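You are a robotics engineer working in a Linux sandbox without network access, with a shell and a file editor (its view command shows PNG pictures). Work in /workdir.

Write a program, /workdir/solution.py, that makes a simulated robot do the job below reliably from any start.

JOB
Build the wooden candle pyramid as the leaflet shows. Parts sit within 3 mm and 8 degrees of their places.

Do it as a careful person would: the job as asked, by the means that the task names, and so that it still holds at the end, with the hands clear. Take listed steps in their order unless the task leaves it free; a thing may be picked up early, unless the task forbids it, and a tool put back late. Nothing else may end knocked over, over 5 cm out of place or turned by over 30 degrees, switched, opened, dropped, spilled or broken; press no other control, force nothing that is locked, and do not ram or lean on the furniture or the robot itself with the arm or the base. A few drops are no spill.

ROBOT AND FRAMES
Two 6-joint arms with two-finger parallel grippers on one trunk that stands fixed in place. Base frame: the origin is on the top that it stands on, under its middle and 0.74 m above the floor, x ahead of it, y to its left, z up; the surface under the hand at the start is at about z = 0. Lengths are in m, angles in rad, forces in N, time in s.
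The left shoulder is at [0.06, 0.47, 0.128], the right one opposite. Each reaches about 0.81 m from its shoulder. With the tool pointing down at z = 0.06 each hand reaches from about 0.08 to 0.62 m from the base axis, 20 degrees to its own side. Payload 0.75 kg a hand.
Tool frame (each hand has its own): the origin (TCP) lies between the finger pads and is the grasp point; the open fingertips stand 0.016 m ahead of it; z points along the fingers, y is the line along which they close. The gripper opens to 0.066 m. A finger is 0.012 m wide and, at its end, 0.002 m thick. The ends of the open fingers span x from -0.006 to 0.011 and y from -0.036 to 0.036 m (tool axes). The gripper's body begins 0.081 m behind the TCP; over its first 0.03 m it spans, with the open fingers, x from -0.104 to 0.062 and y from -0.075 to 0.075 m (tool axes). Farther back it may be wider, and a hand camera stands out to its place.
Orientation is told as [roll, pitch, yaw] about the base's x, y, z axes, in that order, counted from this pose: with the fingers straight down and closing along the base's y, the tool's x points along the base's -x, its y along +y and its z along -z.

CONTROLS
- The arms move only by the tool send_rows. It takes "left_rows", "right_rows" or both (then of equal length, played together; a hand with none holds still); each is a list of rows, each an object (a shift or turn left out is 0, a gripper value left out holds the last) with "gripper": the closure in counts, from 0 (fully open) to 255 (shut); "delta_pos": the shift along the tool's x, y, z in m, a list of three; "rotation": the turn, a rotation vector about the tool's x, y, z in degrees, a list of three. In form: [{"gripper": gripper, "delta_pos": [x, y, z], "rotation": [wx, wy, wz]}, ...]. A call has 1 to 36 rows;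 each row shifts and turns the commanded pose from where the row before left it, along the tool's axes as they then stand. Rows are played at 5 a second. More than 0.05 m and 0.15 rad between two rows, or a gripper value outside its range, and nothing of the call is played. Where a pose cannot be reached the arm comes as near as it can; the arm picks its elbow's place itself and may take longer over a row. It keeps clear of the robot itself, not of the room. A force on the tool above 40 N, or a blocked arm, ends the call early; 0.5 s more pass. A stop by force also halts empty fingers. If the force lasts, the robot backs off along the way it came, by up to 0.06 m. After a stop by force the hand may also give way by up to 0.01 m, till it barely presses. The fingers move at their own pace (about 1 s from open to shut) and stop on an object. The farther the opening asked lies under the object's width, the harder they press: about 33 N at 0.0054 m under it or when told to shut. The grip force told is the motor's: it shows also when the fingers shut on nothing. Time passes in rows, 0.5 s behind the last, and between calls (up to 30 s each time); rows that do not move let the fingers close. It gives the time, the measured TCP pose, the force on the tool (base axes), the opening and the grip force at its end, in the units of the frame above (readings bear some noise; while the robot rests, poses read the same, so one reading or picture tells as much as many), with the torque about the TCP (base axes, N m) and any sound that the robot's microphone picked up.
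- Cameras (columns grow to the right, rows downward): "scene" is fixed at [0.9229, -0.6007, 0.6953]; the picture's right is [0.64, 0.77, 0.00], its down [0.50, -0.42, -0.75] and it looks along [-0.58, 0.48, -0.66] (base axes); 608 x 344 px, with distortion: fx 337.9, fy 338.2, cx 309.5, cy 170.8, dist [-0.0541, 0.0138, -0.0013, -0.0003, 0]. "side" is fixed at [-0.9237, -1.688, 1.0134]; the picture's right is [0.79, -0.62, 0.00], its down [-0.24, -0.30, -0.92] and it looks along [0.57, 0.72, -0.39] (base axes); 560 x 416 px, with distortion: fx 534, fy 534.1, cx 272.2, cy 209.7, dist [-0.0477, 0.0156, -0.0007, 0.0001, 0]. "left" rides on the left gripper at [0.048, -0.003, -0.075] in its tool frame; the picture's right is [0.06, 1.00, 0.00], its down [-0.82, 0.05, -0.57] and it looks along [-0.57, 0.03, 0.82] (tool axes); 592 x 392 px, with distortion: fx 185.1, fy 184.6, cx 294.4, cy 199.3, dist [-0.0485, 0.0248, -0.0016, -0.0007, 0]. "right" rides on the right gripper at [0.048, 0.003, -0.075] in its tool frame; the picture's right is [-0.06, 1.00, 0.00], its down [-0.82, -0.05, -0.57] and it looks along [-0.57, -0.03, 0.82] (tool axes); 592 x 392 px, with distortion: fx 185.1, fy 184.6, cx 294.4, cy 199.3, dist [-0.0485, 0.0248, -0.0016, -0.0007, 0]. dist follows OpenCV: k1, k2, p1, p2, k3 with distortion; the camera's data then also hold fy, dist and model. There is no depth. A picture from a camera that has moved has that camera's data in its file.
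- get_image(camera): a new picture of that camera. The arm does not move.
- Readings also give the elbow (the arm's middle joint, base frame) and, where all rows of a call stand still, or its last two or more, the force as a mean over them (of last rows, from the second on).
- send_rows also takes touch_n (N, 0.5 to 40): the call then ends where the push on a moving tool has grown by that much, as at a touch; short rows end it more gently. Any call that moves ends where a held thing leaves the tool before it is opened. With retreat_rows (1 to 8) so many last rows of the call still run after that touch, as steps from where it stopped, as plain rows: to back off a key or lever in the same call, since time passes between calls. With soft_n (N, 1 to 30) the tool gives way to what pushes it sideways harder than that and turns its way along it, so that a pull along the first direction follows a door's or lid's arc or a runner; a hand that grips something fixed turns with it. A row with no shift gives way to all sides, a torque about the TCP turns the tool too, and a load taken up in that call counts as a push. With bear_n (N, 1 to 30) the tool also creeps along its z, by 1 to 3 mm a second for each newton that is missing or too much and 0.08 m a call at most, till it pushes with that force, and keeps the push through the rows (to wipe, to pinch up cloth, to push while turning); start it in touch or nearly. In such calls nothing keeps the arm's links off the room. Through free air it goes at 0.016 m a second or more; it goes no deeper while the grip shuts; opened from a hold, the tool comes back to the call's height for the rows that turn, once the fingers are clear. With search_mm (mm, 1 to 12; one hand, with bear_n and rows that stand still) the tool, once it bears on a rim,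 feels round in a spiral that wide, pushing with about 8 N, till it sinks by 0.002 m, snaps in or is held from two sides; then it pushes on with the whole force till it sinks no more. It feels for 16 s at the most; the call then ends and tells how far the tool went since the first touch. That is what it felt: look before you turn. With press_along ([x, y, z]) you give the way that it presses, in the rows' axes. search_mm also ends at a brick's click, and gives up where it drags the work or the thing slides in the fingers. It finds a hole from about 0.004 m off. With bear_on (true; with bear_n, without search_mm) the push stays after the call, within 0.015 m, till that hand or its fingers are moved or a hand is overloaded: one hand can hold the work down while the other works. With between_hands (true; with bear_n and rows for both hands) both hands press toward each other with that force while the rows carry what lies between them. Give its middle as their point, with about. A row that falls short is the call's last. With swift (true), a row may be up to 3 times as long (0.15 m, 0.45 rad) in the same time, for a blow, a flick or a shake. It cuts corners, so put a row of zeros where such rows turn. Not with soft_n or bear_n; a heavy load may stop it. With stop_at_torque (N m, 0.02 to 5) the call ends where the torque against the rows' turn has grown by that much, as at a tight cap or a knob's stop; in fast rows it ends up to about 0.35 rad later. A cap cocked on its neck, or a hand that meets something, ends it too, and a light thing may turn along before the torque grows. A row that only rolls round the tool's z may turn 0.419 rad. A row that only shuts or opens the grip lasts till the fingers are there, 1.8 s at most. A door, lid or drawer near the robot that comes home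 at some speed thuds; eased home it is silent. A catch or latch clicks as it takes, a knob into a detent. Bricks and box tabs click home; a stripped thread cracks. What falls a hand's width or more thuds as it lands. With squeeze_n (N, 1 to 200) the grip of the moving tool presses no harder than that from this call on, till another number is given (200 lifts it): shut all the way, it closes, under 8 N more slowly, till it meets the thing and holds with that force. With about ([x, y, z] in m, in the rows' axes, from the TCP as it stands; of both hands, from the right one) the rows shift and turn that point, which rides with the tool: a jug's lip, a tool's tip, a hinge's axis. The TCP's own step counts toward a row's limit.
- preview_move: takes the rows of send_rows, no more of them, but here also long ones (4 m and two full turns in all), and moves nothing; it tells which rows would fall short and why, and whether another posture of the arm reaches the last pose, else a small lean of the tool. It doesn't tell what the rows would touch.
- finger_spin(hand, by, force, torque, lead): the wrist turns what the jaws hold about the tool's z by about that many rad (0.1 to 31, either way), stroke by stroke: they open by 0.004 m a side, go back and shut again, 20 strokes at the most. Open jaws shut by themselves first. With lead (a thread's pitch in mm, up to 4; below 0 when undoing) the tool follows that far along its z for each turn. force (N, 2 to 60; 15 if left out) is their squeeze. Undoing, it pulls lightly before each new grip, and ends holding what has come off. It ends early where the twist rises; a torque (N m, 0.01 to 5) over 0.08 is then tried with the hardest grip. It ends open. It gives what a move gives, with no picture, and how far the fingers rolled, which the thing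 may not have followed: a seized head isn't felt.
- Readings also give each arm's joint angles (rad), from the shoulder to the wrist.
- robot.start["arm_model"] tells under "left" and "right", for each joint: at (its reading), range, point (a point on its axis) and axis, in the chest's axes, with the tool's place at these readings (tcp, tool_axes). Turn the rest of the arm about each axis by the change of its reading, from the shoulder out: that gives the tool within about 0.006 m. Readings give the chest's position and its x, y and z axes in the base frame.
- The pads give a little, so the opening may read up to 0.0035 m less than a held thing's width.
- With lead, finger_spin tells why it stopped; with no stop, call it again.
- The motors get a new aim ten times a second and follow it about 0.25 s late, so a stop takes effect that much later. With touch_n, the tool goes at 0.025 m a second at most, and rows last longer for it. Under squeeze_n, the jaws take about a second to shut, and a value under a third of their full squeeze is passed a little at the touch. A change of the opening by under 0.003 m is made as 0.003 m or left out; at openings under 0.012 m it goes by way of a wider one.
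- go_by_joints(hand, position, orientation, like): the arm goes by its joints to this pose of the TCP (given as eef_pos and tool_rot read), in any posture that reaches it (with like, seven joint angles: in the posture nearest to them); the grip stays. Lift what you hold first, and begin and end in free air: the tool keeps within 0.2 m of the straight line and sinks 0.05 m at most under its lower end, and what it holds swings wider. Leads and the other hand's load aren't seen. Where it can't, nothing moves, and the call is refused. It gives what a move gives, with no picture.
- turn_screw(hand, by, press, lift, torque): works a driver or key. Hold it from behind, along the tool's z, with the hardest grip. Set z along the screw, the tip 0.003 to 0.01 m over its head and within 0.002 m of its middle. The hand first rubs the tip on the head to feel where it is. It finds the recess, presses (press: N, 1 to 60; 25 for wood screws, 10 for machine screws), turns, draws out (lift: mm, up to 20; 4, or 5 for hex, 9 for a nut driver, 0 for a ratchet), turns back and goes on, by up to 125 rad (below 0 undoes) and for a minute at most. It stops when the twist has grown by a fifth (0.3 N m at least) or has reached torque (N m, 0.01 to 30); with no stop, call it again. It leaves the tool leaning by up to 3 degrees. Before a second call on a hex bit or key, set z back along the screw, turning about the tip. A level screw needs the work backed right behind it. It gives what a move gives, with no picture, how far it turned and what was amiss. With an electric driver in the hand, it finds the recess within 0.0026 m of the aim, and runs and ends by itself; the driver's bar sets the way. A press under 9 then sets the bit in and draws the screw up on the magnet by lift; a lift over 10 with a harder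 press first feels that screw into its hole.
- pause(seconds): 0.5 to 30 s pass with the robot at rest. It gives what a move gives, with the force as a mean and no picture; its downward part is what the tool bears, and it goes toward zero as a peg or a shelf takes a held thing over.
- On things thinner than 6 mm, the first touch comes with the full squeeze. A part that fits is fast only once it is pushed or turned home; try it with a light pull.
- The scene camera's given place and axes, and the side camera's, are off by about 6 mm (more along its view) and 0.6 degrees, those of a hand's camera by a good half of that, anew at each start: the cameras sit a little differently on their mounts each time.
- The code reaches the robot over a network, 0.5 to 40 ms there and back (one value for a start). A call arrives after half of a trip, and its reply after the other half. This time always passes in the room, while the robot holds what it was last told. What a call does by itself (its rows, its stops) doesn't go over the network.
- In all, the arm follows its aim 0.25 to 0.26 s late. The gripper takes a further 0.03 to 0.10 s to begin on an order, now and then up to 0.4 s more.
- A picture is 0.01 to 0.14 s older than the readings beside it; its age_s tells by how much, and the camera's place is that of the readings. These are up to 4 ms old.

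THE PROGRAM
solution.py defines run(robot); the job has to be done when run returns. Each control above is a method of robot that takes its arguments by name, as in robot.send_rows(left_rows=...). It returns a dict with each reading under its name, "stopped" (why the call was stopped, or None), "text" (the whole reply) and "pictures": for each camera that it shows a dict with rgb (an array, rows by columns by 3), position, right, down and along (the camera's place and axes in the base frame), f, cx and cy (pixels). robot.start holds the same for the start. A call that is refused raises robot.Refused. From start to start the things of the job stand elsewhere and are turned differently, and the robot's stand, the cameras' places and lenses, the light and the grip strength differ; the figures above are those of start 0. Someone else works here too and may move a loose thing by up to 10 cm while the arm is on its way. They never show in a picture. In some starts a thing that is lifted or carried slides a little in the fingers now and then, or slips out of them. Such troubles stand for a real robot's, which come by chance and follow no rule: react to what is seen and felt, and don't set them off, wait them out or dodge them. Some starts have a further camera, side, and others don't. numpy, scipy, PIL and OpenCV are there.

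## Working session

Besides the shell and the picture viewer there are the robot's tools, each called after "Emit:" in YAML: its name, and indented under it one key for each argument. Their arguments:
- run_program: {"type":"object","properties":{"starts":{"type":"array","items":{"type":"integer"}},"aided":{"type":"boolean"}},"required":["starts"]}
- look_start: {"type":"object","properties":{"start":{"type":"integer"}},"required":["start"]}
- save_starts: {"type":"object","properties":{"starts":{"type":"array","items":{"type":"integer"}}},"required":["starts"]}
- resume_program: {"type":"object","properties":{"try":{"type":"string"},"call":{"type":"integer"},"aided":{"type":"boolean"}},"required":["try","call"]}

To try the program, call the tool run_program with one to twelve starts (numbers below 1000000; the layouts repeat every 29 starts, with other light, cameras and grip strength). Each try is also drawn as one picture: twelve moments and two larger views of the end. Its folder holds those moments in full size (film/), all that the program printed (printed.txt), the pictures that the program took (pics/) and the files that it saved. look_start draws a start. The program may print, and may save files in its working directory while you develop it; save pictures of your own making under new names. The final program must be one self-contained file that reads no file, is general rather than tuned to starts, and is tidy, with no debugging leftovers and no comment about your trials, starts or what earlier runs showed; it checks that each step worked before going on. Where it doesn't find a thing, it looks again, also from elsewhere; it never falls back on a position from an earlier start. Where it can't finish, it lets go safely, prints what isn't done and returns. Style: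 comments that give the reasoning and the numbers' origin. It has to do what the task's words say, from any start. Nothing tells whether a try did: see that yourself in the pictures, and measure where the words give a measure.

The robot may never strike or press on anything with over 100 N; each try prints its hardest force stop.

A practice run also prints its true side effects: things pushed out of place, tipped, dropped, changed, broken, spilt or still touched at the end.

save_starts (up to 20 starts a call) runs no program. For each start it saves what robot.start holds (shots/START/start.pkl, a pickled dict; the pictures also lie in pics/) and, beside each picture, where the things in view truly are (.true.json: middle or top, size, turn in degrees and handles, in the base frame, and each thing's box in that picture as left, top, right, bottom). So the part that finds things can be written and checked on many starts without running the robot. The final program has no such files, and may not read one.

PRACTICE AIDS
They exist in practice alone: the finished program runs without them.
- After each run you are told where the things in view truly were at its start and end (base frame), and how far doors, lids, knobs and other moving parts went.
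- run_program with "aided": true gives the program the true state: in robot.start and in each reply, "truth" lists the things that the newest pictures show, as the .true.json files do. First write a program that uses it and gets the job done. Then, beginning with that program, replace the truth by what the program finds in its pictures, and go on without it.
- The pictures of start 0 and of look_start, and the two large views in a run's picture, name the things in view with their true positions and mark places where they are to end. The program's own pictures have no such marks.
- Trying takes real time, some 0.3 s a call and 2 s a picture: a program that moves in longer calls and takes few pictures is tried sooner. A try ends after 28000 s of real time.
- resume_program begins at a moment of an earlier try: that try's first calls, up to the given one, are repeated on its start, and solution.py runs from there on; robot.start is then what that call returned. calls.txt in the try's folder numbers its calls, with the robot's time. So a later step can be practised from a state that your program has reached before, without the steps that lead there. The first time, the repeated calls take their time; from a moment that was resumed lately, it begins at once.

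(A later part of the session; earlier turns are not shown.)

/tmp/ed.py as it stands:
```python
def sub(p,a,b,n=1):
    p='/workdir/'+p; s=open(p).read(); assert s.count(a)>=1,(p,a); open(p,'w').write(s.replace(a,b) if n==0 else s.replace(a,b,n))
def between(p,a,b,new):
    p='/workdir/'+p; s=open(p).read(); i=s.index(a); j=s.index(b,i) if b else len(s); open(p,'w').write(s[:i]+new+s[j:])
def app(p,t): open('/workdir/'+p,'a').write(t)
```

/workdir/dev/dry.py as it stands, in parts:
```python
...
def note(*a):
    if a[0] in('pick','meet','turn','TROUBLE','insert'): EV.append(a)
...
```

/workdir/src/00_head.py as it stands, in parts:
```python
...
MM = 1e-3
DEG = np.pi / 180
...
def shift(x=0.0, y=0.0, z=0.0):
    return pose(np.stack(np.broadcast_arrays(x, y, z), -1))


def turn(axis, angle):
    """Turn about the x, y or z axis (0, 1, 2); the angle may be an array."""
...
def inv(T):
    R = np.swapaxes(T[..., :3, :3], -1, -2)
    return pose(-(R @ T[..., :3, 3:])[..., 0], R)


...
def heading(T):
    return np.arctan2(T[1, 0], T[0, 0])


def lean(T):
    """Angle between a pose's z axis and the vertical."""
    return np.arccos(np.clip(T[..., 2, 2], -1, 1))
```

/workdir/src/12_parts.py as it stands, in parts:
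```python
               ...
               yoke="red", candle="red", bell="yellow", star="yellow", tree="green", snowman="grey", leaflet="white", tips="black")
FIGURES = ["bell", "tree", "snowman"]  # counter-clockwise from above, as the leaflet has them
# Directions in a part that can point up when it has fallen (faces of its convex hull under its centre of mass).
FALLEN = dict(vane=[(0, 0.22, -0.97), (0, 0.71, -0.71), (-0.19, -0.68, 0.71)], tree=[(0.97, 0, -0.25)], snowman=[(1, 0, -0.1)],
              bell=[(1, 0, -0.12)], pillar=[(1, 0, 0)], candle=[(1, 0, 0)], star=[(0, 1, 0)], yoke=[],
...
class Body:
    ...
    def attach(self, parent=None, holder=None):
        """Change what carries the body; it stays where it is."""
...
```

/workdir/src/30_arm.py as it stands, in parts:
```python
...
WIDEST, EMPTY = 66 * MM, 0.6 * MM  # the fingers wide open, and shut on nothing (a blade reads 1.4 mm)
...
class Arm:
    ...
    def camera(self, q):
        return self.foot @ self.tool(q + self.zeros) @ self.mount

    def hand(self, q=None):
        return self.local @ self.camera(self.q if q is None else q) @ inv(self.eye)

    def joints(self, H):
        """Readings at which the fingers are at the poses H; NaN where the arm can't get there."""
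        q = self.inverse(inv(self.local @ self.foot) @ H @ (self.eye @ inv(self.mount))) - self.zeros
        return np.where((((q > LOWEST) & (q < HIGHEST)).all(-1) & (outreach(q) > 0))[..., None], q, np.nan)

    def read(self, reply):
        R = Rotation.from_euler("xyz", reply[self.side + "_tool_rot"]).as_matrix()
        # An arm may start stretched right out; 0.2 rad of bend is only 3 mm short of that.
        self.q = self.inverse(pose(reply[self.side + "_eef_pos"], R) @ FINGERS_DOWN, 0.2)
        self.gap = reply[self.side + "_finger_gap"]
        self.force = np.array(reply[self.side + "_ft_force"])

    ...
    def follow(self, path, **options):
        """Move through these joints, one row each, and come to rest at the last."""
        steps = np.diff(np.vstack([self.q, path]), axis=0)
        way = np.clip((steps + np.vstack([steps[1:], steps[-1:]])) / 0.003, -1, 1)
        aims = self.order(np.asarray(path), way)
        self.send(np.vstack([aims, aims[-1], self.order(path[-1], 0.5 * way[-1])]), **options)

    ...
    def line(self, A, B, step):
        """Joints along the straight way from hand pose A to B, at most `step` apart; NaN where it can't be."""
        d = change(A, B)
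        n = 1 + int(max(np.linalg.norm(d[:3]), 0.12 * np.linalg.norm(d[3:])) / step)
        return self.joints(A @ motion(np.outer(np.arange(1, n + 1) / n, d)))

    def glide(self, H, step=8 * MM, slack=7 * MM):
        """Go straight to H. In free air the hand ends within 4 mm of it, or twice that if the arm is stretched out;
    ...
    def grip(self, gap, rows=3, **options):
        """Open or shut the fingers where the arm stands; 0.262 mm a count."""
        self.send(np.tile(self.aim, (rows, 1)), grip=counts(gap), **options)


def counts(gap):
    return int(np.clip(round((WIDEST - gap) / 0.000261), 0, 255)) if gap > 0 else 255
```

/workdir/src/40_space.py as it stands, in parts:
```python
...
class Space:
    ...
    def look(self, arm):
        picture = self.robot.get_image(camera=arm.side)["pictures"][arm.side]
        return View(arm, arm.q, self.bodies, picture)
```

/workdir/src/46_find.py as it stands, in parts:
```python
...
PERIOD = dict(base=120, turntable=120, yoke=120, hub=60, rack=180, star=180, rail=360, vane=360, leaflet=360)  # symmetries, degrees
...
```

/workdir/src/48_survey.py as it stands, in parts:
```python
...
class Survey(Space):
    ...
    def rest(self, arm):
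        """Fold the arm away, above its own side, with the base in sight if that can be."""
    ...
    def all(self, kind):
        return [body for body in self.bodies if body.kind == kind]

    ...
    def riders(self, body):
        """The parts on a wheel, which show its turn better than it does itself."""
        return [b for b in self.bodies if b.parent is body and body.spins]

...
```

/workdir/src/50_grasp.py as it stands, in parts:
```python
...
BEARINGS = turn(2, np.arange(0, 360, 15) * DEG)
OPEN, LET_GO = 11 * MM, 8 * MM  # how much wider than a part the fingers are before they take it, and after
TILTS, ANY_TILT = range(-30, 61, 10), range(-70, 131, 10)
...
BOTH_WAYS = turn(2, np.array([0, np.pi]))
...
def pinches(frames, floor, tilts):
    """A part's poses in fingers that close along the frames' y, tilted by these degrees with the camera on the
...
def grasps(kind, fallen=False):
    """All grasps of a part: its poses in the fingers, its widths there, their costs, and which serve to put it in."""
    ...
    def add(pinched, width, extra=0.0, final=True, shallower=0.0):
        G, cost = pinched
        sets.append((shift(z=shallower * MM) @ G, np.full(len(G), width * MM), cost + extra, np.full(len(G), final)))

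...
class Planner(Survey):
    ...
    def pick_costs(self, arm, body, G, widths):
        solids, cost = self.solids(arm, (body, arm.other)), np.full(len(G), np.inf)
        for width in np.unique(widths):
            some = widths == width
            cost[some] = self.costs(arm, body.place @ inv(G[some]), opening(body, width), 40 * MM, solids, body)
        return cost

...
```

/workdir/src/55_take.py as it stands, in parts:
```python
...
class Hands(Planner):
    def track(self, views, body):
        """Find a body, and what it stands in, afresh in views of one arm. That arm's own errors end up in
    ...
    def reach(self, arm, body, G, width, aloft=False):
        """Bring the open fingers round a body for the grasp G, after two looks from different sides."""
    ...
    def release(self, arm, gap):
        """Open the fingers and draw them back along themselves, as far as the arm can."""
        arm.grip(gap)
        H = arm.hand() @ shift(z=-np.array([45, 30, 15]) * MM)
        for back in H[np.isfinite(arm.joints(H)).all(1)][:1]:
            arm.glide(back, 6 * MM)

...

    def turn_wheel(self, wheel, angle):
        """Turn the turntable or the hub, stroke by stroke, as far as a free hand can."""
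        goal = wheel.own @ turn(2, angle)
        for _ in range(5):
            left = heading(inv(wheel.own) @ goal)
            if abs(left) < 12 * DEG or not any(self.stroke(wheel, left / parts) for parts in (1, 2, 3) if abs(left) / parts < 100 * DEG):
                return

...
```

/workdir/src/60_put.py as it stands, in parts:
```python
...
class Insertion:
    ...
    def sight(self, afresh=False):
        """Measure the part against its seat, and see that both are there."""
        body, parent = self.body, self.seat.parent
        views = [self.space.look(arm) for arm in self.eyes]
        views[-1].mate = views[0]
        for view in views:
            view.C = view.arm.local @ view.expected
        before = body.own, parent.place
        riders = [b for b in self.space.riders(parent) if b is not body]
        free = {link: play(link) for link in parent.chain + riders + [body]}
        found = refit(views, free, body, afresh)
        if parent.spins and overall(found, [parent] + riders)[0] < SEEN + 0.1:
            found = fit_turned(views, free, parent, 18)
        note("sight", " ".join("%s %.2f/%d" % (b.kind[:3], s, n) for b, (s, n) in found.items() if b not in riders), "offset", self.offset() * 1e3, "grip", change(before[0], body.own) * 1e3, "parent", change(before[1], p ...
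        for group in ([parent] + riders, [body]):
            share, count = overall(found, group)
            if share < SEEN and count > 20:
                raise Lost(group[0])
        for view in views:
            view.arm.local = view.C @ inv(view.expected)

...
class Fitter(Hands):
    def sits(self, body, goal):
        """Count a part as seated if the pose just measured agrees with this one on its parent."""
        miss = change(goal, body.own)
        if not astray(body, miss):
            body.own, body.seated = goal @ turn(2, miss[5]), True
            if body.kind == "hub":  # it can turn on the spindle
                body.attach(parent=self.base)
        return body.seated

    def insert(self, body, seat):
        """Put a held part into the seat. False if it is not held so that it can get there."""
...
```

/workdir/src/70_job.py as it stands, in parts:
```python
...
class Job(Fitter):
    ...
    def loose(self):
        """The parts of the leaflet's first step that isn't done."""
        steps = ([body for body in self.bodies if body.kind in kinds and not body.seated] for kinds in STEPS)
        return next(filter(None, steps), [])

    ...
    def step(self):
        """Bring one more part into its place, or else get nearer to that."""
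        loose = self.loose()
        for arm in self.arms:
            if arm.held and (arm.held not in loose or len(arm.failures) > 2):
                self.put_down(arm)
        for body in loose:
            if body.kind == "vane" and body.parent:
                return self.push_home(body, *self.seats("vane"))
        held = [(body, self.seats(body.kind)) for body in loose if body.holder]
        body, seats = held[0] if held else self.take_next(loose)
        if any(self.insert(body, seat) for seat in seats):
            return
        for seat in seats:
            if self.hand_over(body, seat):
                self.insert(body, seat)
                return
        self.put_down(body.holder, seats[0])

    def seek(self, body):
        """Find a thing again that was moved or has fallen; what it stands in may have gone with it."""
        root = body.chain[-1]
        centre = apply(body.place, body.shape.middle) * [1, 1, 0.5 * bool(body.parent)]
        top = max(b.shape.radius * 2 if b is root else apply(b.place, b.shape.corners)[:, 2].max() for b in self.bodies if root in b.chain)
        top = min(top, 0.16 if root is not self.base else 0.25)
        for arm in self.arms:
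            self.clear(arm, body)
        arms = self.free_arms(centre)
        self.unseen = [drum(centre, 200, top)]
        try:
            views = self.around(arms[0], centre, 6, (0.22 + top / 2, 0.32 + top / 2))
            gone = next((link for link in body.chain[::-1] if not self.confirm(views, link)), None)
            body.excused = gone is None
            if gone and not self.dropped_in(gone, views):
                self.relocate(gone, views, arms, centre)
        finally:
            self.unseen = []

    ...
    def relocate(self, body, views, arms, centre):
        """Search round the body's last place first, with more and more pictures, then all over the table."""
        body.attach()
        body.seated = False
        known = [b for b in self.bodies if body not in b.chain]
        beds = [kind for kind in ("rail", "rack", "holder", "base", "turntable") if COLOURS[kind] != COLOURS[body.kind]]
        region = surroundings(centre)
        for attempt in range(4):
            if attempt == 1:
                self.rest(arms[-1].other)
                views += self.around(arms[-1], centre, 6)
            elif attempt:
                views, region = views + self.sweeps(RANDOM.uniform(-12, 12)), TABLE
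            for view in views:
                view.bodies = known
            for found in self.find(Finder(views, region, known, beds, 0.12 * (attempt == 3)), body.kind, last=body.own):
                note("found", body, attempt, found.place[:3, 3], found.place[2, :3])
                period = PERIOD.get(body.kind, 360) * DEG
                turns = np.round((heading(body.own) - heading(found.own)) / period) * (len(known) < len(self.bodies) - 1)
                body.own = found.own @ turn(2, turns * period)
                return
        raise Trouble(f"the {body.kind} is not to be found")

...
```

```bash
cd /workdir && ./save ctx10a
cat dd; cat dev/dry.py 2>/dev/null | head -80; python - <<'E'
import json,glob
y={}
for f in glob.glob('/workdir/shots/10*/pics/000_scene.true.json'):
    s=int(f.split('/')[3])
    for t in json.load(open(f))['things']:
        if t['name']=='pyramid base': y.setdefault(s%29,set()).add(t['yaw'])
print([y[k] for k in sorted(y)])
E
grep -h "SEATED star" runs/03[014]*/notes.txt runs/040*/notes.txt | sed 's/.*\[//;s/\]//' | awk '{printf "%.0f ", $6/17.45}'; echo; grep -h "SEATED vane" runs/034*/notes.txt runs/040*/notes.txt | sed 's/.*\[//;s/\]//' | awk '{s+=($6/17.45)^2; n++} END {print sqrt(s/n)}'; grep -l "turn turntable" runs/*/notes.txt
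```

```text
#!/bin/bash
# dd states... : dry runs on two cores
cd /workdir; printf '%s\n' "$@" | xargs -P 2 -n 1 timeout 560 python3 dev/dry.py 2>&1 | cut -c1-420
exec(open('/workdir/dev/logs.py').read()); exec(open('/workdir/dev/simrobot.py').read())
EV=[]
def note(*a):
    if a[0] in('pick','meet','turn','TROUBLE','insert'): EV.append(a)
def checkpoint(*a): pass
for cls,name in((Hands,'track'),(Hands,'check_grip'),(Insertion,'sight'),(Survey,'audit')): setattr(cls,name,lambda *a,**k:None)
def _seek(s,b): EV.append(('TROUBLE','SEEK '+b.kind))
Job.seek=_seek
Job.inspect=lambda s:True
Space.look=lambda s,arm:View(arm,arm.q,s.bodies)
Arm.order=lambda s,q,way:q+0
_take=Hands.take
def take(s,arm,body,G,width,aloft=False):
    s.robot.width[arm.side]=width-0.001; return _take(s,arm,body,G,width,aloft)
Hands.take=take
_send=Sim.send_rows
def send(s,**kw):
    r=_send(s,**kw)
    for sd in s.gap:
        if s.gap[sd]==0: s.gap[sd]=s.width[sd]
    return s.rep()
Sim.send_rows=send
_pd=Hands.put_down
def pd(s,*a): EV.append(('down',)); return _pd(s,*a)
Hands.put_down=pd
def real(run,call=None):
    fs=sorted(glob.glob(f'/workdir/runs/{run}/state_*.pkl'),key=lambda f:int(f.split('_')[-1][:-4]))
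    st=pickle.load(open(fs[0] if call is None else f'/workdir/runs/{run}/state_{call}.pkl','rb'))
    r=Sim(int(run.split('start')[1])%29); r.width={}; S=Job(r); set_state(S,st)
    for a in S.arms: r.T[a.side]=a.tool(a.q); a.aim=a.q; r.gap[a.side]=a.gap
    return S
def world(n):
    if not n.isdigit(): return real(*n.split(':'))
    n=int(n)
    r=Sim(n); r.width={}; S=Job(r); T=r.start['truth']; B=truth_bodies(T); S.bodies[:]=B; S.base=S.all('base')[0]
    bx,by=S.base.own[:2,3]; B=S.bodies
    V=[t for t in T if t['name']=='wooden vane']
    B.append(Body('leaflet',shift(max(bx+0.15,0.44),0.08,0)))
    def spot(r,lo,hi):
        while 1:
            p=RANDOM.uniform(lo,hi)
            if all(np.hypot(*(apply(b.place,b.shape.middle)[:2]-p))>b.shape.radius*0.9+r for b in B if b.kind!='leaflet') and min(np.hypot(*(p-a.shoulder[:2])) for a in S.arms)>0.16 and np.hypot(*p)>.17: return p
    for t in V: B.append(Body('vane',Zp(*t['centre'][:2],0,t['yaw'])@rests('vane')[RANDOM.integers(2)]))
    while len(S.all('vane'))<6: B.append(Body('vane',Zp(*spot(.055,(0,-.5),(.5,-.1)),0,RANDOM.uniform(0,360))@rests('vane')[RANDOM.integers(2)]))
    h=Body('holder',shift(*spot(.035,(.1,.12),(.45,.45)),0)); B+=[h,Body('star',shift(z=.0043)@turn(2,RANDOM.uniform(0,6)),h)]
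    return S
if __name__=='__main__' and len(sys.argv)>1:
  for n in sys.argv[1:]:
    S=world(n); EV.clear(); t=time.time(); res='ok'
    try:
        for a in S.arms: S.rest(a)
        S.build(); S.finish()
    except Trouble as e: res='FAIL '+str(e)
    s=''
    for e in EV:
        s+={'pick':lambda:' %s:%s'%(e[1].kind[:3],e[2][0])+('D' if e[5]>60 else ''),'meet':lambda:'>','turn':lambda:' TURN%d%s'%(e[2],e[3][0]),'TROUBLE':lambda:' [%s]'%e[1],'insert':lambda:'%.1f'%e[3],'down':lambda:'v'}[e[0]]()
    import re; s=re.sub(r' (tur|tre|sno|bel|pil|can|yok|hub|van|sta):[lr]D?[01]\.\d|( van:r>1\.\d)',lambda m:'.',s)
    print(n,res,'%ds'%(time.time()-t),'rows',S.robot.rows,s,flush=True)
[{-92.0}, {-94.0}, {-91.0}, {-92.0}, {-101.0}, {-90.0}, {-89.0}, {-88.0}, {-94.0}, {6.0}, {-89.0}, {-91.0}, {-95.0}, {0.0}, {-90.0}, {-89.0}, {171.0}, {-90.0}, {-180.0}, {-90.0}, {-90.0}, {-88.0}, {-95.0}, {-89.0}, {-92.0}, {92.0}, {-90.0}, {-92.0}, {89.0}]
-1 -1 0 0 1 0 -0 0 -0 1 1 -2 -1 1 0 0 -1 0 0 -1 0 -0 -0 1 -1 -1 -2 2 0 -1 1 -0 1 -0 -0 
0.540814
runs/031_start99/notes.txt
```

```bash
cd /workdir && cat > /tmp/e.py <<'E'
exec(open('/tmp/ed.py').read())
sub('src/00_head.py','''def lean(T):''','''def wrapped(angle, degrees):
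    """The angle less its nearest multiple of so many degrees."""
    return angle - degrees * DEG * np.round(angle / (degrees * DEG))


def lean(T):''')
sub('src/48_survey.py','''        for view in views:
            view.C = view.expected = view.arm.camera(view.q)
''','''        # The base looks the same from three sides; the one that is most square to the table counts as its front.
        self.base.own = min(self.base.own @ BEARINGS[::8], key=lambda T: abs(wrapped(heading(T), 90)))
        for view in views:
            view.C = view.expected = view.arm.camera(view.q)
''')
between('src/55_take.py','    def turn_wheel(self',None,'''    def turn_wheel(self, wheel, angle, within=12 * DEG):
        """Turn the turntable or the hub, stroke by stroke, as far as a free hand can."""
        goal = wheel.own @ turn(2, angle)
        for _ in range(5):
            left = heading(inv(wheel.own) @ goal)
            if abs(left) < within or not any(self.stroke(wheel, left / parts) for parts in (1, 2, 3) if abs(left) / parts < 100 * DEG):
                return

    def stroke(self, wheel, angle):
        """Turn the turntable by its spindle, or the hub by a blade. False if no hand can."""
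        handles = [body for body in self.all("vane") if body.parent is wheel]
        if handles:
            # Gripped, a vane would work loose. It is pushed along between fingers that stand 2.5 mm off its blade's
            # edges, where that is widest: 95 mm from the axis, so that a millimetre is only 0.6 degrees.
            G, cost = pinches(shift(73.8 * MM, 0, 8.1 * MM) @ turn(0, 28.5 * DEG) @ BOTH_WAYS, -7, TILTS)
            width, gap, backlash = WIDEST - OPEN, 44.8 * MM, 1.7 * DEG * np.sign(angle)
        else:
            (G, widths, cost, _), handles, gap, backlash = grasps(wheel.kind), [wheel], 0, 0
            G, cost, width = G[widths == widths[0]], cost[widths == widths[0]], widths[0]
        start, ways, turns = wheel.own, [], np.linspace(0, angle + backlash, 6 + int(abs(angle) / (3 * DEG)))
        for arm, handle in ((arm, handle) for arm in self.arms if not arm.held for handle in handles):
            along = []
            for turned in np.linspace(0, turns[-1], 5):
                wheel.own = start @ turn(2, turned)
                along.append(self.pick_costs(arm, handle, G, np.full(len(G), width)))
            total = cost + np.max(along, 0)
            ways.append((total.min(), arm, handle, G[total.argmin()]))
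        wheel.own = start
        cost, arm, handle, G = min(ways, key=lambda way: way[0])
        if np.isinf(cost):
            return False
        note("turn", wheel, angle / DEG, arm.side, cost)
        self.rest(arm.other)
        self.reach(arm, handle, G, width)
        arm.grip(gap)
        arm.failures.pop()
        axis, H = wheel.place, arm.hand()
        try:
            arc = arm.joints(axis @ turn(2, turns[1:]) @ inv(axis) @ H)
            arm.follow(arc[np.isfinite(arc).all(1).cumprod() > 0])
            arm.glide(arm.hand())
        finally:
            wheel.own = wheel.own @ turn(2, heading(inv(axis) @ arm.hand() @ inv(H) @ axis) - backlash)
            self.release(arm, width + OPEN)
        self.track([self.look(arm)], handle)
        note("turned", heading(inv(start) @ wheel.own) / DEG)
        return True
''')
sub('src/60_put.py','''                body.attach(parent=self.base)
''','''                body.attach(parent=self.base)
            elif body.kind == "turntable" and not self.riders(body):  # the ring nearest to the front is the bell's
                body.own = body.own @ turn(2, FRONT + wrapped(heading(body.own) - FRONT, 120) - heading(body.own))
''')
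sub('src/12_parts.py','''FIGURES = ["bell", "tree", "snowman"]  # counter-clockwise from above, as the leaflet has them
''','''FIGURES = ["bell", "tree", "snowman"]  # counter-clockwise from above, as the leaflet has them
FRONT = np.pi  # the bearing on the base of the cup that the leaflet has in front
''')
sub('src/70_job.py','''    def seek(self, body):''','''    def set_wheels(self, loose):
        """Turn the wheels as the leaflet's view from above has them, to about 1 mm at the parts that they carry: the
        bell behind the front candle, and the star and two vanes square to that line. The turntable's turn is due
        before the pillars stand round it; the hub turns on it without taking it along."""
        (turntable,), (hub,), (star,) = map(self.all, ("turntable", "hub", "star"))
        if loose == self.all("pillar"):
            self.turn_wheel(turntable, FRONT - heading(turntable.own), 2 * DEG)
        elif not loose:
            slots = heading(hub.own @ star.own) - wrapped(heading(star.own), 60)
            self.turn_wheel(hub, wrapped(FRONT + np.pi / 2 - slots, 180), 1.2 * DEG)

    def seek(self, body):''')
sub('src/70_job.py','''                loose = self.loose()
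                if not loose:
''','''                loose = self.loose()
                if goes < 5:
                    self.set_wheels(loose)
                if not loose:
''')
sub('src/70_job.py','''                period = PERIOD.get(body.kind, 360) * DEG
                turns = np.round((heading(body.own) - heading(found.own)) / period) * (len(known) < len(self.bodies) - 1)
                body.own = found.own @ turn(2, turns * period)
''','''                # What it carries stays where it was on it, so of its like turns the one nearest to the last counts.
                turned = heading(body.own) - heading(found.own)
                laden = len(known) < len(self.bodies) - 1
                body.own = found.own @ turn(2, laden * (turned - wrapped(turned, PERIOD.get(body.kind, 360))))
''')
sub('dev/dry.py',"' TURN%d%s'%(e[2],e[3][0])","' TURN%d%s%.1f'%(e[2],e[3][0],e[4])")
sub('dev/dry.py',"print(n,res,","tt,hub,star=(S.all(k)[0] for k in('turntable','hub','star')); s+=' | %.0f %.0f'%(heading(tt.own)/DEG,heading(hub.own@star.own)/DEG)\n    print(n,res,")
E
python /tmp/e.py; grep -n "^BEARINGS" src/*; ./cfg x 0 99; cat dev/load.py | head; time ./dd 040_start128 040_start129 040_start130 040_start132 040_start134 040_start135
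```

```text
src/50_grasp.py:6:BEARINGS = turn(2, np.arange(0, 360, 15) * DEG)
import glob,pickle,time,sys
for _f in sorted(glob.glob('/workdir/src/*.py')): exec(compile(open(_f).read(),_f,'exec'))
exec(open('/workdir/dev/dbg.py').read())
np.set_printoptions(precision=2,suppress=True,linewidth=200)
class Fake:
    def __init__(s,start): s.start=start
def shot(s): return Fake(pickle.load(open(f'/workdir/shots/{s}/start.pkl','rb')))
exec(open("/workdir/dev/rec.py").read())
040_start129 ok 84s rows 5055 .... TURN38l1.1......... van:r>0.8.. van:r TURN59l0.9 TURN60l0.91.5 van:rv van:r>2.7. TURN74l1.0 | -180 -90
040_start128 ok 85s rows 5270 .... TURN50r1.1............ van:r>2.4 TURN90r1.0 van:r>0.9. TURN-90r1.0 | 180 -90
Traceback (most recent call last):
  File "/workdir/dev/dry.py", line 52, in <module>
    S.build(); S.finish()
    ~~~~~~~^^
  File "/workdir/src/70_job.py", line 201, in build
    self.set_wheels(loose)
    ~~~~~~~~~~~~~~~^^^^^^^
  File "/workdir/src/70_job.py", line 90, in set_wheels
    self.turn_wheel(turntable, FRONT - heading(turntable.own), 2 * DEG)
    ~~~~~~~~~~~~~~~^^^^^^^^^^^^^^^^^^^^^^^^^^^^^^^^^^^^^^^^^^^^^^^^^^^^
  File "/workdir/src/55_take.py", line 159, in turn_wheel
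    if abs(left) < within or not any(self.stroke(wheel, left / parts) for parts in (1, 2, 3) if abs(left) / parts < 100 * DEG):
                                 ~~~^^^^^^^^^^^^^^^^^^^^^^^^^^^^^^^^^^^^^^^^^^^^^^^^^^^^^^^^^^^^^^^^^^^^^^^^^^^^^^^^^^^^^^^^^^
  File "/workdir/src/55_take.py", line 159, in <genexpr>
    if abs(left) < within or not any(self.stroke(wheel, left / parts) for parts in (1, 2, 3) if abs(left) / parts < 100 * DEG):
                                     ~~~~~~~~~~~^^^^^^^^^^^^^^^^^^^^^
  File "/workdir/src/55_take.py", line 188, in stroke
    arm.grip(gap)
    ~~~~~~~~^^^^^
  File "/workdir/src/30_arm.py", line 193, in grip
    self.send(np.tile(self.aim, (rows, 1)), grip=counts(gap), **options)
    ~~~~~~~~~^^^^^^^^^^^^^^^^^^^^^^^^^^^^^^^^^^^^^^^^^^^^^^^^^^^^^^^^^^^
  File "/workdir/src/30_arm.py", line 127, in send
    reply = self.robot.send_rows(**{self.side + "_rows": rows}, **options)
  File "/workdir/dev/dry.py", line 20, in send
    if s.gap[sd]==0: s.gap[sd]=s.width[sd]
                               ~~~~~~~^^^^
KeyError: 'right'
040_start130 ok 82s rows 4926 .... TURN-59l1.1... can:l>1.4........ van:r>2.4 van:r>2.4. TURN-89r1.1 | 180 -90
040_start134 ok 93s rows 4921 .... TURN-12l1.1........... van:r>0.9... TURN-14l0.9 | 180 90
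040_start135 ok 83s rows 4712 .... TURN-47l1.1........... TURN-90l1.3.. van:rv van:r>0.9. TURN74l1.1 | -180 -90
real	4m14.419s
user	7m27.699s
sys	0m1.448s
```

```bash
cd /workdir && sed -i 's/s.gap\[sd\]=s.width\[sd\]/s.gap[sd]=s.width.get(sd,0.007)/' dev/dry.py && python - <<'E'
exec(open('/tmp/ed.py').read())
sub('rep',"        elif k=='down!'","        elif k=='turned': out.append('=%s'%w[3])\n        elif k=='down!'")
E
./cfg x 0 99; rm -rf runs/02[0-8]_*/pics runs/02[0-8]_*/fits
```

```text
(no output)
```

Emit:
run_program:
  starts: [137,138,139,140,141,142,143,144,145,146]

```text
start 137: the program ran to its end; ended at 1858 s after 1037 calls; force stops 0; side effects: none; picture: runs/041_start137/film.png
truly, at the start (base frame, m): pyramid base middle [0.275, 0.023, 0.016], turned -88.0 degrees; wooden pillar middle [0.414, 0.388, 0.069], turned -108.0 degrees; red candle middle [0.357, 0.407, 0.043], turned -108.0 degrees; wooden pillar middle [0.396, 0.331, 0.069], turned -108.0 degrees; red candle middle [0.339, 0.35, 0.043], turned -108.0 degrees; wooden pillar middle [0.377, 0.274, 0.069], turned -108.0 degrees; red candle middle [0.32, 0.293, 0.043], turned -108.0 degrees; pyramid turntable middle [0.217, 0.272, 0.075], turned 78.0 degrees; little fir tree middle [0.26, 0.165, 0.026], turned -164.0 degrees; little snowman middle [0.477, 0.337, 0.026], turned -34.0 degrees; little bell middle [0.242, 0.411, 0.024], turned 41.0 degrees; three-armed yoke middle [0.082, -0.291, 0.007], turned 10.0 degrees; vane hub middle [0.243, -0.441, 0.024], turned 165.0 degrees; wooden vane middle [0.4, -0.125, 0.026], turned 0.0 degrees; wooden vane middle [0.4, -0.175, 0.026], turned 0.0 degrees; wooden vane middle [0.531, -0.246, 0.011], turned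 67.0 degrees
truly, at the end (base frame, m): pyramid base middle [0.275, 0.023, 0.016], turned -88.0 degrees; wooden pillar middle [0.243, -0.038, 0.079], turned 171.0 degrees; red candle middle [0.319, -0.048, 0.053], turned -179.0 degrees; wooden pillar middle [0.343, 0.025, 0.079], turned -118.0 degrees; red candle middle [0.192, 0.019, 0.053], turned -92.0 degrees; wooden pillar middle [0.239, 0.08, 0.079], turned -134.0 degrees; red candle middle [0.315, 0.096, 0.053], turned 167.0 degrees; pyramid turntable middle [0.275, 0.023, 0.093], turned 32.0 degrees; little fir tree middle [0.292, -0.003, 0.06], turned -117.0 degrees; little snowman middle [0.289, 0.049, 0.06], turned -31.0 degrees; little bell middle [0.245, 0.021, 0.058], turned -90.0 degrees; three-armed yoke middle [0.267, 0.009, 0.131], turned 152.0 degrees; vane hub middle [0.275, 0.022, 0.176], turned -28.0 degrees; wooden vane middle [0.327, 0.054, 0.189], turned 32.0 degrees; wooden vane middle [0.223, -0.01, 0.189], turned -148.0 degrees; wooden vane middle [0.274, -0.039, 0.19], turned -92.0 degrees
real 1790 pics 233 moves 1274 cpu 162 calls 1037 MB 401

start 138: the program ran to its end; ended at 1914 s after 1063 calls; force stops 0; side effects: none; picture: runs/041_start138/film.png
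truly, at the start (base frame, m): pyramid base middle [0.352, 0.081, 0.016], turned -95.0 degrees; wooden pillar middle [0.47, 0.43, 0.069], turned -90.0 degrees; red candle middle [0.41, 0.43, 0.043], turned -90.0 degrees; wooden pillar middle [0.47, 0.37, 0.069], turned -90.0 degrees; red candle middle [0.41, 0.37, 0.043], turned -90.0 degrees; wooden pillar middle [0.47, 0.31, 0.069], turned -90.0 degrees; red candle middle [0.41, 0.31, 0.043], turned -90.0 degrees; pyramid turntable middle [0.569, 0.463, 0.075], turned -63.0 degrees; little fir tree middle [0.182, 0.192, 0.026], turned -152.0 degrees; little snowman middle [0.326, 0.348, 0.026], turned -120.0 degrees; little bell middle [0.132, 0.29, 0.024], turned -149.0 degrees; three-armed yoke middle [0.301, -0.135, 0.007], turned -90.0 degrees; vane hub middle [0.211, -0.412, 0.024], turned -58.0 degrees; wooden vane middle [0.603, -0.218, 0.011], turned -25.0 degrees; wooden vane middle [0.432, -0.139, 0.027], turned 150.0 degrees; wooden vane middle [0.313, -0.355, 0.011], turned -175.0 degrees
truly, at the end (base frame, m): pyramid base middle [0.352, 0.081, 0.016], turned -95.0 degrees; wooden pillar middle [0.323, 0.142, 0.079], turned -140.0 degrees; red candle middle [0.27, 0.087, 0.053], turned -95.0 degrees; wooden pillar middle [0.313, 0.025, 0.079], turned -80.0 degrees; red candle middle [0.399, 0.149, 0.053], turned 162.0 degrees; wooden pillar middle [0.42, 0.075, 0.079], turned -110.0 degrees; red candle middle [0.387, 0.005, 0.053], turned -112.0 degrees; pyramid turntable middle [0.352, 0.081, 0.093], turned -95.0 degrees; little fir tree middle [0.364, 0.054, 0.06], turned -68.0 degrees; little snowman middle [0.369, 0.106, 0.06], turned 85.0 degrees; little bell middle [0.322, 0.084, 0.058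], turned 176.0 degrees; three-armed yoke middle [0.367, 0.079, 0.131], turned -95.0 degrees; vane hub middle [0.351, 0.081, 0.176], turned 87.0 degrees; wooden vane middle [0.302, 0.116, 0.19], turned 143.0 degrees; wooden vane middle [0.355, 0.142, 0.189], turned 87.0 degrees; wooden vane middle [0.406, 0.109, 0.189], turned 27.0 degrees
real 1851 pics 238 moves 1325 cpu 180 calls 1063 MB 399

start 139: the program ran to its end; ended at 1729 s after 976 calls; force stops 0; side effects: none; picture: runs/041_start139/film.png
truly, at the start (base frame, m): pyramid base middle [0.297, 0.041, 0.016], turned -89.0 degrees; wooden pillar middle [0.475, 0.389, 0.069], turned -91.0 degrees; red candle middle [0.415, 0.39, 0.043], turned -91.0 degrees; wooden pillar middle [0.474, 0.329, 0.069], turned -91.0 degrees; red candle middle [0.414, 0.33, 0.043], turned -91.0 degrees; wooden pillar middle [0.473, 0.269, 0.069], turned -91.0 degrees; red candle middle [0.413, 0.27, 0.043], turned -91.0 degrees; pyramid turntable middle [0.295, 0.239, 0.075], turned 86.0 degrees; little fir tree middle [0.357, 0.331, 0.026], turned 63.0 degrees; little snowman middle [0.165, 0.332, 0.026], turned 142.0 degrees; little bell middle [0.208, 0.415, 0.024], turned -96.0 degrees; three-armed yoke middle [0.273, -0.184, 0.007], turned -89.0 degrees; vane hub middle [0.267, -0.325, 0.024], turned 149.0 degrees; wooden vane middle [0.568, -0.224, 0.011], turned -134.0 degrees; wooden vane middle [0.435, -0.149, 0.028], turned 150.0 degrees; wooden vane middle [0.353, -0.501, 0.011], turned -31.0 degrees
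truly, at the end (base frame, m): pyramid base middle [0.297, 0.041, 0.016], turned -89.0 degrees; wooden pillar middle [0.262, 0.099, 0.079], turned -149.0 degrees; red candle middle [0.337, 0.113, 0.053], turned 165.0 degrees; wooden pillar middle [0.365, 0.041, 0.079], turned -105.0 degrees; red candle middle [0.213, 0.039, 0.053], turned -75.0 degrees; wooden pillar middle [0.264, -0.019, 0.079], turned -165.0 degrees; red candle middle [0.339, -0.031, 0.053], turned -149.0 degrees; pyramid turntable middle [0.297, 0.041, 0.093], turned 31.0 degrees; little fir tree middle [0.313, 0.015, 0.06], turned 172.0 degrees; little snowman middle [0.311, 0.067, 0.06], turned -9.0 degrees; little bell middle [0.266, 0.04, 0.058], turned 100.0 degrees; three-armed yoke middle [0.289, 0.054, 0.131], turned 31.0 degrees; vane hub middle [0.297, 0.04, 0.176], turned 92.0 degrees; wooden vane middle [0.349, 0.073, 0.189], turned 32.0 degrees; wooden vane middle [0.245, 0.008, 0.189], turned -148.0 degrees; wooden vane middle [0.243, 0.069, 0.189], turned 152.0 degrees
real 1629 pics 220 moves 1129 cpu 163 calls 976 MB 392

start 140: the program ran to its end; ended at 1797 s after 1048 calls; force stops 0; side effects: none; picture: runs/041_start140/film.png
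truly, at the start (base frame, m): pyramid base middle [0.369, 0.085, 0.016], turned -92.0 degrees; wooden pillar middle [0.404, 0.454, 0.069], turned -77.0 degrees; red candle middle [0.346, 0.44, 0.043], turned -77.0 degrees; wooden pillar middle [0.418, 0.395, 0.069], turned -77.0 degrees; red candle middle [0.359, 0.382, 0.043], turned -77.0 degrees; wooden pillar middle [0.431, 0.337, 0.069], turned -77.0 degrees; red candle middle [0.373, 0.323, 0.043], turned -77.0 degrees; pyramid turntable middle [0.229, 0.535, 0.075], turned -144.0 degrees; little fir tree middle [0.165, 0.219, 0.026], turned 131.0 degrees; little snowman middle [0.275, 0.436, 0.026], turned 132.0 degrees; little bell middle [0.473, 0.529, 0.024], turned -147.0 degrees; three-armed yoke middle [0.295, -0.12, 0.007], turned -97.0 degrees; vane hub middle [0.436, -0.408, 0.024], turned 126.0 degrees; wooden vane middle [0.45, -0.075, 0.026], turned 0.0 degrees; wooden vane middle [0.1, -0.05, 0.011], turned -76.0 degrees; wooden vane middle [0.56, -0.244, 0.011], turned 20.0 degrees
truly, at the end (base frame, m): pyramid base middle [0.369, 0.085, 0.016], turned -92.0 degrees; wooden pillar middle [0.337, 0.146, 0.079], turned -123.0 degrees; red candle middle [0.286, 0.088, 0.053], turned -47.0 degrees; wooden pillar middle [0.332, 0.028, 0.079], turned -167.0 degrees; red candle middle [0.413, 0.156, 0.053], turned 178.0 degrees; wooden pillar middle [0.437, 0.083, 0.079], turned -77.0 degrees; red candle middle [0.407, 0.012, 0.053], turned -77.0 degrees; pyramid turntable middle [0.368, 0.086, 0.093], turned -93.0 degrees; little fir tree middle [0.382, 0.059, 0.06], turned -158.0 degrees; little snowman middle [0.385, 0.111, 0.06], turned -22.0 degrees; little bell middle [0.339, 0.087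, 0.058], turned -90.0 degrees; three-armed yoke middle [0.384, 0.085, 0.131], turned -92.0 degrees; vane hub middle [0.368, 0.086, 0.176], turned 30.0 degrees; wooden vane middle [0.421, 0.055, 0.189], turned -30.0 degrees; wooden vane middle [0.368, 0.147, 0.189], turned 90.0 degrees; wooden vane middle [0.421, 0.117, 0.189], turned 30.0 degrees
real 1685 pics 222 moves 1203 cpu 151 calls 1048 MB 392

start 141: the program ran to its end; ended at 1000 s after 556 calls; force stops 0; side effects: cp yoke is still touched; picture: runs/041_start141/film.png
truly, at the start (base frame, m): pyramid base middle [0.394, 0.022, 0.016], turned 92.0 degrees; wooden pillar middle [0.416, 0.387, 0.069], turned -85.0 degrees; red candle middle [0.356, 0.382, 0.043], turned -85.0 degrees; wooden pillar middle [0.42, 0.327, 0.069], turned -85.0 degrees; red candle middle [0.361, 0.322, 0.043], turned -85.0 degrees; wooden pillar middle [0.425, 0.267, 0.069], turned -85.0 degrees; red candle middle [0.365, 0.262, 0.043], turned -85.0 degrees; pyramid turntable middle [0.576, 0.4, 0.075], turned 165.0 degrees; little fir tree middle [0.302, 0.442, 0.026], turned 167.0 degrees; little snowman middle [0.224, 0.243, 0.026], turned 54.0 degrees; little bell middle [0.294, 0.319, 0.024], turned -103.0 degrees; three-armed yoke middle [0.3, -0.185, 0.007], turned -90.0 degrees; vane hub middle [0.19, -0.356, 0.024], turned 112.0 degrees; wooden vane middle [0.154, 0.028, 0.011], turned 21.0 degrees; wooden vane middle [0.603, -0.233, 0.011], turned -29.0 degrees; wooden vane middle [0.428, -0.148, 0.027], turned -127.0 degrees
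truly, at the end (base frame, m): pyramid base middle [0.358, 0.034, 0.016], turned 62.0 degrees; wooden pillar middle [0.297, 0.066, 0.079], turned -167.0 degrees; red candle middle [0.354, 0.117, 0.053], turned -166.0 degrees; wooden pillar middle [0.415, 0.07, 0.079], turned -165.0 degrees; red candle middle [0.287, -0.01, 0.053], turned -159.0 degrees; wooden pillar middle [0.36, -0.034, 0.079], turned -118.0 degrees; red candle middle [0.431, -0.005, 0.053], turned 90.0 degrees; pyramid turntable middle [0.357, 0.034, 0.093], turned 63.0 degrees; little fir tree middle [0.355, 0.064, 0.06], turned -162.0 degrees; little snowman middle [0.332, 0.017, 0.06], turned 40.0 degrees; little bell middle [0.384, 0.02, 0.058], turned 52.0 degrees; three-armed yoke middle [0.26, 0.359, 0.255], turned -169.0 degrees; vane hub middle [0.19, -0.356, 0.024], turned 112.0 degrees; wooden vane middle [0.154, 0.028, 0.011], turned 21.0 degrees; wooden vane middle [0.603, -0.233, 0.011], turned -29.0 degrees; wooden vane middle [0.428, -0.148, 0.027], turned -127.0 degrees
^^^^^
KeyError: <<run_path>.Shape object at 0x7ff201d9da90>

real 968 pics 131 moves 609 cpu 109 calls 556 MB 394

start 142: the program ran to its end; ended at 1825 s after 1022 calls; force stops 0; side effects: none; picture: runs/041_start142/film.png
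truly, at the start (base frame, m): pyramid base middle [0.333, 0.019, 0.016], turned -90.0 degrees; wooden pillar middle [0.431, 0.395, 0.069], turned -105.0 degrees; red candle middle [0.373, 0.411, 0.043], turned -105.0 degrees; wooden pillar middle [0.415, 0.337, 0.069], turned -105.0 degrees; red candle middle [0.357, 0.353, 0.043], turned -105.0 degrees; wooden pillar middle [0.399, 0.28, 0.069], turned -105.0 degrees; red candle middle [0.341, 0.295, 0.043], turned -105.0 degrees; pyramid turntable middle [0.144, 0.217, 0.075], turned -51.0 degrees; little fir tree middle [0.529, 0.427, 0.026], turned -119.0 degrees; little snowman middle [0.28, 0.242, 0.026], turned 0.0 degrees; little bell middle [0.278, 0.332, 0.024], turned 115.0 degrees; three-armed yoke middle [0.3, -0.185, 0.007], turned -90.0 degrees; vane hub middle [0.203, -0.362, 0.024], turned -1.0 degrees; wooden vane middle [0.45, -0.125, 0.026], turned 0.0 degrees; wooden vane middle [0.533, -0.183, 0.011], turned 122.0 degrees; wooden vane middle [0.382, -0.42, 0.012], turned 26.0 degrees
truly, at the end (base frame, m): pyramid base middle [0.333, 0.019, 0.016], turned -90.0 degrees; wooden pillar middle [0.401, 0.019, 0.079], turned -120.0 degrees; red candle middle [0.375, -0.053, 0.053], turned 60.0 degrees; wooden pillar middle [0.299, -0.04, 0.079], turned 180.0 degrees; red candle middle [0.374, 0.091, 0.053], turned 150.0 degrees; wooden pillar middle [0.299, 0.078, 0.079], turned -135.0 degrees; red candle middle [0.25, 0.019, 0.053], turned -75.0 degrees; pyramid turntable middle [0.333, 0.019, 0.093], turned 29.0 degrees; little fir tree middle [0.347, -0.008, 0.06], turned 30.0 degrees; little snowman middle [0.348, 0.045, 0.06], turned -121.0 degrees; little bell middle [0.302, 0.019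, 0.058], turned 54.0 degrees; three-armed yoke middle [0.325, 0.006, 0.131], turned 150.0 degrees; vane hub middle [0.333, 0.018, 0.176], turned -148.0 degrees; wooden vane middle [0.385, 0.051, 0.189], turned 32.0 degrees; wooden vane middle [0.386, -0.011, 0.189], turned -28.0 degrees; wooden vane middle [0.279, 0.048, 0.189], turned 152.0 degrees
real 1754 pics 224 moves 1244 cpu 165 calls 1022 MB 397

start 143: the program ran to its end; ended at 1962 s after 1070 calls; force stops 0; side effects: none; picture: runs/041_start143/film.png
truly, at the start (base frame, m): pyramid base middle [0.338, -0.084, 0.016], turned -92.0 degrees; wooden pillar middle [0.47, 0.28, 0.069], turned -90.0 degrees; red candle middle [0.41, 0.28, 0.043], turned -90.0 degrees; wooden pillar middle [0.47, 0.22, 0.069], turned -90.0 degrees; red candle middle [0.41, 0.22, 0.043], turned -90.0 degrees; wooden pillar middle [0.47, 0.16, 0.069], turned -90.0 degrees; red candle middle [0.41, 0.16, 0.043], turned -90.0 degrees; pyramid turntable middle [0.166, 0.114, 0.075], turned -12.0 degrees; little fir tree middle [0.431, 0.343, 0.026], turned 80.0 degrees; little snowman middle [0.231, 0.35, 0.026], turned -64.0 degrees; little bell middle [0.321, 0.28, 0.024], turned -40.0 degrees; three-armed yoke middle [0.301, -0.285, 0.007], turned -90.0 degrees; vane hub middle [0.306, -0.422, 0.024], turned 107.0 degrees; wooden vane middle [0.1, -0.063, 0.011], turned 114.0 degrees; wooden vane middle [0.197, -0.269, 0.011], turned 42.0 degrees; wooden vane middle [0.438, -0.358, 0.021], turned -163.0 degrees
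truly, at the end (base frame, m): pyramid base middle [0.338, -0.085, 0.016], turned -92.0 degrees; wooden pillar middle [0.306, -0.025, 0.079], turned -120.0 degrees; red candle middle [0.382, -0.014, 0.053], turned -136.0 degrees; wooden pillar middle [0.406, -0.087, 0.079], turned -101.0 degrees; red candle middle [0.255, -0.082, 0.053], turned -92.0 degrees; wooden pillar middle [0.303, -0.143, 0.079], turned -34.0 degrees; red candle middle [0.378, -0.158, 0.053], turned -29.0 degrees; pyramid turntable middle [0.339, -0.085, 0.093], turned -92.0 degrees; little fir tree middle [0.353, -0.112, 0.06], turned 5.0 degrees; little snowman middle [0.355, -0.059, 0.06], turned -24.0 degrees; little bell middle [0.308, -0.084, 0.058], turned -161.0 degrees; three-armed yoke middle [0.33, -0.099, 0.131], turned 148.0 degrees; vane hub middle [0.338, -0.085, 0.176], turned -30.0 degrees; wooden vane middle [0.391, -0.116, 0.189], turned -30.0 degrees; wooden vane middle [0.284, -0.114, 0.19], turned -152.0 degrees; wooden vane middle [0.286, -0.053, 0.19], turned 147.0 degrees
real 1833 pics 237 moves 1271 cpu 196 calls 1070 MB 399

start 144: the program ran to its end; ended at 1900 s after 1034 calls; force stops 0; side effects: none; picture: runs/041_start144/film.png
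truly, at the start (base frame, m): pyramid base middle [0.311, 0.084, 0.016], turned 89.0 degrees; wooden pillar middle [0.379, 0.469, 0.069], turned -84.0 degrees; red candle middle [0.32, 0.463, 0.043], turned -84.0 degrees; wooden pillar middle [0.385, 0.409, 0.069], turned -84.0 degrees; red candle middle [0.325, 0.403, 0.043], turned -84.0 degrees; wooden pillar middle [0.391, 0.35, 0.069], turned -84.0 degrees; red candle middle [0.331, 0.344, 0.043], turned -84.0 degrees; pyramid turntable middle [0.05, 0.254, 0.075], turned -75.0 degrees; little fir tree middle [0.309, 0.227, 0.026], turned -69.0 degrees; little snowman middle [0.254, 0.493, 0.026], turned -47.0 degrees; little bell middle [0.253, 0.339, 0.024], turned 80.0 degrees; three-armed yoke middle [0.185, -0.174, 0.007], turned 79.0 degrees; vane hub middle [0.151, -0.321, 0.024], turned -65.0 degrees; wooden vane middle [0.399, -0.455, 0.011], turned -77.0 degrees; wooden vane middle [0.4, -0.125, 0.026], turned 0.0 degrees; wooden vane middle [0.529, -0.192, 0.011], turned -25.0 degrees
truly, at the end (base frame, m): pyramid base middle [0.311, 0.084, 0.016], turned 89.0 degrees; wooden pillar middle [0.243, 0.085, 0.079], turned -150.0 degrees; red candle middle [0.27, 0.156, 0.053], turned -60.0 degrees; wooden pillar middle [0.346, 0.143, 0.079], turned -136.0 degrees; red candle middle [0.269, 0.012, 0.053], turned 179.0 degrees; wooden pillar middle [0.345, 0.025, 0.079], turned -106.0 degrees; red candle middle [0.394, 0.083, 0.053], turned -60.0 degrees; pyramid turntable middle [0.311, 0.084, 0.093], turned -30.0 degrees; little fir tree middle [0.296, 0.109, 0.06], turned 156.0 degrees; little snowman middle [0.296, 0.057, 0.06], turned 75.0 degrees; little bell middle [0.342, 0.084, 0.058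], turned -143.0 degrees; three-armed yoke middle [0.296, 0.084, 0.131], turned 89.0 degrees; vane hub middle [0.312, 0.084, 0.176], turned -149.0 degrees; wooden vane middle [0.258, 0.114, 0.189], turned 151.0 degrees; wooden vane middle [0.311, 0.145, 0.189], turned 91.0 degrees; wooden vane middle [0.259, 0.053, 0.189], turned -149.0 degrees
real 1763 pics 247 moves 1230 cpu 162 calls 1034 MB 398

start 145: the program ran to its end; ended at 1804 s after 1030 calls; force stops 0; side effects: none; picture: runs/041_start145/film.png
truly, at the start (base frame, m): pyramid base middle [0.336, 0.025, 0.016], turned -92.0 degrees; wooden pillar middle [0.383, 0.437, 0.069], turned -55.0 degrees; red candle middle [0.333, 0.403, 0.043], turned -55.0 degrees; wooden pillar middle [0.417, 0.387, 0.069], turned -55.0 degrees; red candle middle [0.367, 0.353, 0.043], turned -55.0 degrees; wooden pillar middle [0.451, 0.338, 0.069], turned -55.0 degrees; red candle middle [0.401, 0.304, 0.043], turned -55.0 degrees; pyramid turntable middle [0.055, 0.179, 0.075], turned -84.0 degrees; little fir tree middle [0.468, 0.21, 0.026], turned 101.0 degrees; little snowman middle [0.169, 0.22, 0.026], turned -24.0 degrees; little bell middle [0.088, 0.264, 0.024], turned 156.0 degrees; three-armed yoke middle [0.3, -0.179, 0.007], turned -89.0 degrees; vane hub middle [0.228, -0.411, 0.024], turned -108.0 degrees; wooden vane middle [0.45, -0.125, 0.026], turned 0.0 degrees; wooden vane middle [0.56, -0.209, 0.011], turned -40.0 degrees; wooden vane middle [0.591, -0.29, 0.011], turned -24.0 degrees
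truly, at the end (base frame, m): pyramid base middle [0.336, 0.025, 0.016], turned -92.0 degrees; wooden pillar middle [0.305, 0.085, 0.079], turned -107.0 degrees; red candle middle [0.254, 0.027, 0.053], turned -60.0 degrees; wooden pillar middle [0.3, -0.033, 0.079], turned -137.0 degrees; red candle middle [0.381, 0.095, 0.053], turned -152.0 degrees; wooden pillar middle [0.404, 0.022, 0.079], turned -65.0 degrees; red candle middle [0.376, -0.049, 0.053], turned -77.0 degrees; pyramid turntable middle [0.336, 0.024, 0.093], turned -91.0 degrees; little fir tree middle [0.351, -0.002, 0.06], turned -126.0 degrees; little snowman middle [0.351, 0.05, 0.06], turned -14.0 degrees; little bell middle [0.306, 0.025, 0.058], turned 66.0 degrees; three-armed yoke middle [0.329, 0.038, 0.131], turned 28.0 degrees; vane hub middle [0.336, 0.024, 0.176], turned 149.0 degrees; wooden vane middle [0.39, 0.054, 0.189], turned 29.0 degrees; wooden vane middle [0.389, -0.007, 0.189], turned -31.0 degrees; wooden vane middle [0.285, 0.058, 0.19], turned 145.0 degrees
real 1753 pics 228 moves 1249 cpu 159 calls 1030 MB 401

start 146: the program ran to its end; ended at 1831 s after 1048 calls; force stops 0; side effects: none; picture: runs/041_start146/film.png
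truly, at the start (base frame, m): pyramid base middle [0.316, 0.066, 0.016], turned -94.0 degrees; wooden pillar middle [0.395, 0.457, 0.069], turned -86.0 degrees; red candle middle [0.335, 0.452, 0.043], turned -86.0 degrees; wooden pillar middle [0.399, 0.397, 0.069], turned -86.0 degrees; red candle middle [0.34, 0.392, 0.043], turned -86.0 degrees; wooden pillar middle [0.404, 0.337, 0.069], turned -86.0 degrees; red candle middle [0.344, 0.333, 0.043], turned -86.0 degrees; pyramid turntable middle [0.09, 0.294, 0.075], turned 97.0 degrees; little fir tree middle [0.161, 0.146, 0.026], turned 7.0 degrees; little snowman middle [0.25, 0.244, 0.026], turned 76.0 degrees; little bell middle [0.26, 0.547, 0.024], turned -142.0 degrees; three-armed yoke middle [0.251, -0.135, 0.007], turned -90.0 degrees; vane hub middle [0.17, -0.351, 0.024], turned 69.0 degrees; wooden vane middle [0.147, -0.072, 0.011], turned 40.0 degrees; wooden vane middle [-0.014, -0.094, 0.011], turned 163.0 degrees; wooden vane middle [0.293, -0.359, 0.011], turned 102.0 degrees
truly, at the end (base frame, m): pyramid base middle [0.316, 0.066, 0.016], turned -94.0 degrees; wooden pillar middle [0.285, 0.127, 0.079], turned -142.0 degrees; red candle middle [0.233, 0.071, 0.053], turned -18.0 degrees; wooden pillar middle [0.278, 0.01, 0.079], turned -153.0 degrees; red candle middle [0.362, 0.135, 0.053], turned -124.0 degrees; wooden pillar middle [0.383, 0.061, 0.079], turned -93.0 degrees; red candle middle [0.353, -0.008, 0.053], turned -168.0 degrees; pyramid turntable middle [0.316, 0.067, 0.093], turned -94.0 degrees; little fir tree middle [0.328, 0.04, 0.06], turned 107.0 degrees; little snowman middle [0.332, 0.091, 0.06], turned 162.0 degrees; little bell middle [0.286, 0.069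, 0.058], turned 80.0 degrees; three-armed yoke middle [0.331, 0.065, 0.131], turned -94.0 degrees; vane hub middle [0.316, 0.067, 0.176], turned -93.0 degrees; wooden vane middle [0.37, 0.095, 0.189], turned 27.0 degrees; wooden vane middle [0.264, 0.1, 0.189], turned 147.0 degrees; wooden vane middle [0.321, 0.128, 0.19], turned 84.0 degrees
real 1730 pics 233 moves 1204 cpu 163 calls 1048 MB 394
```

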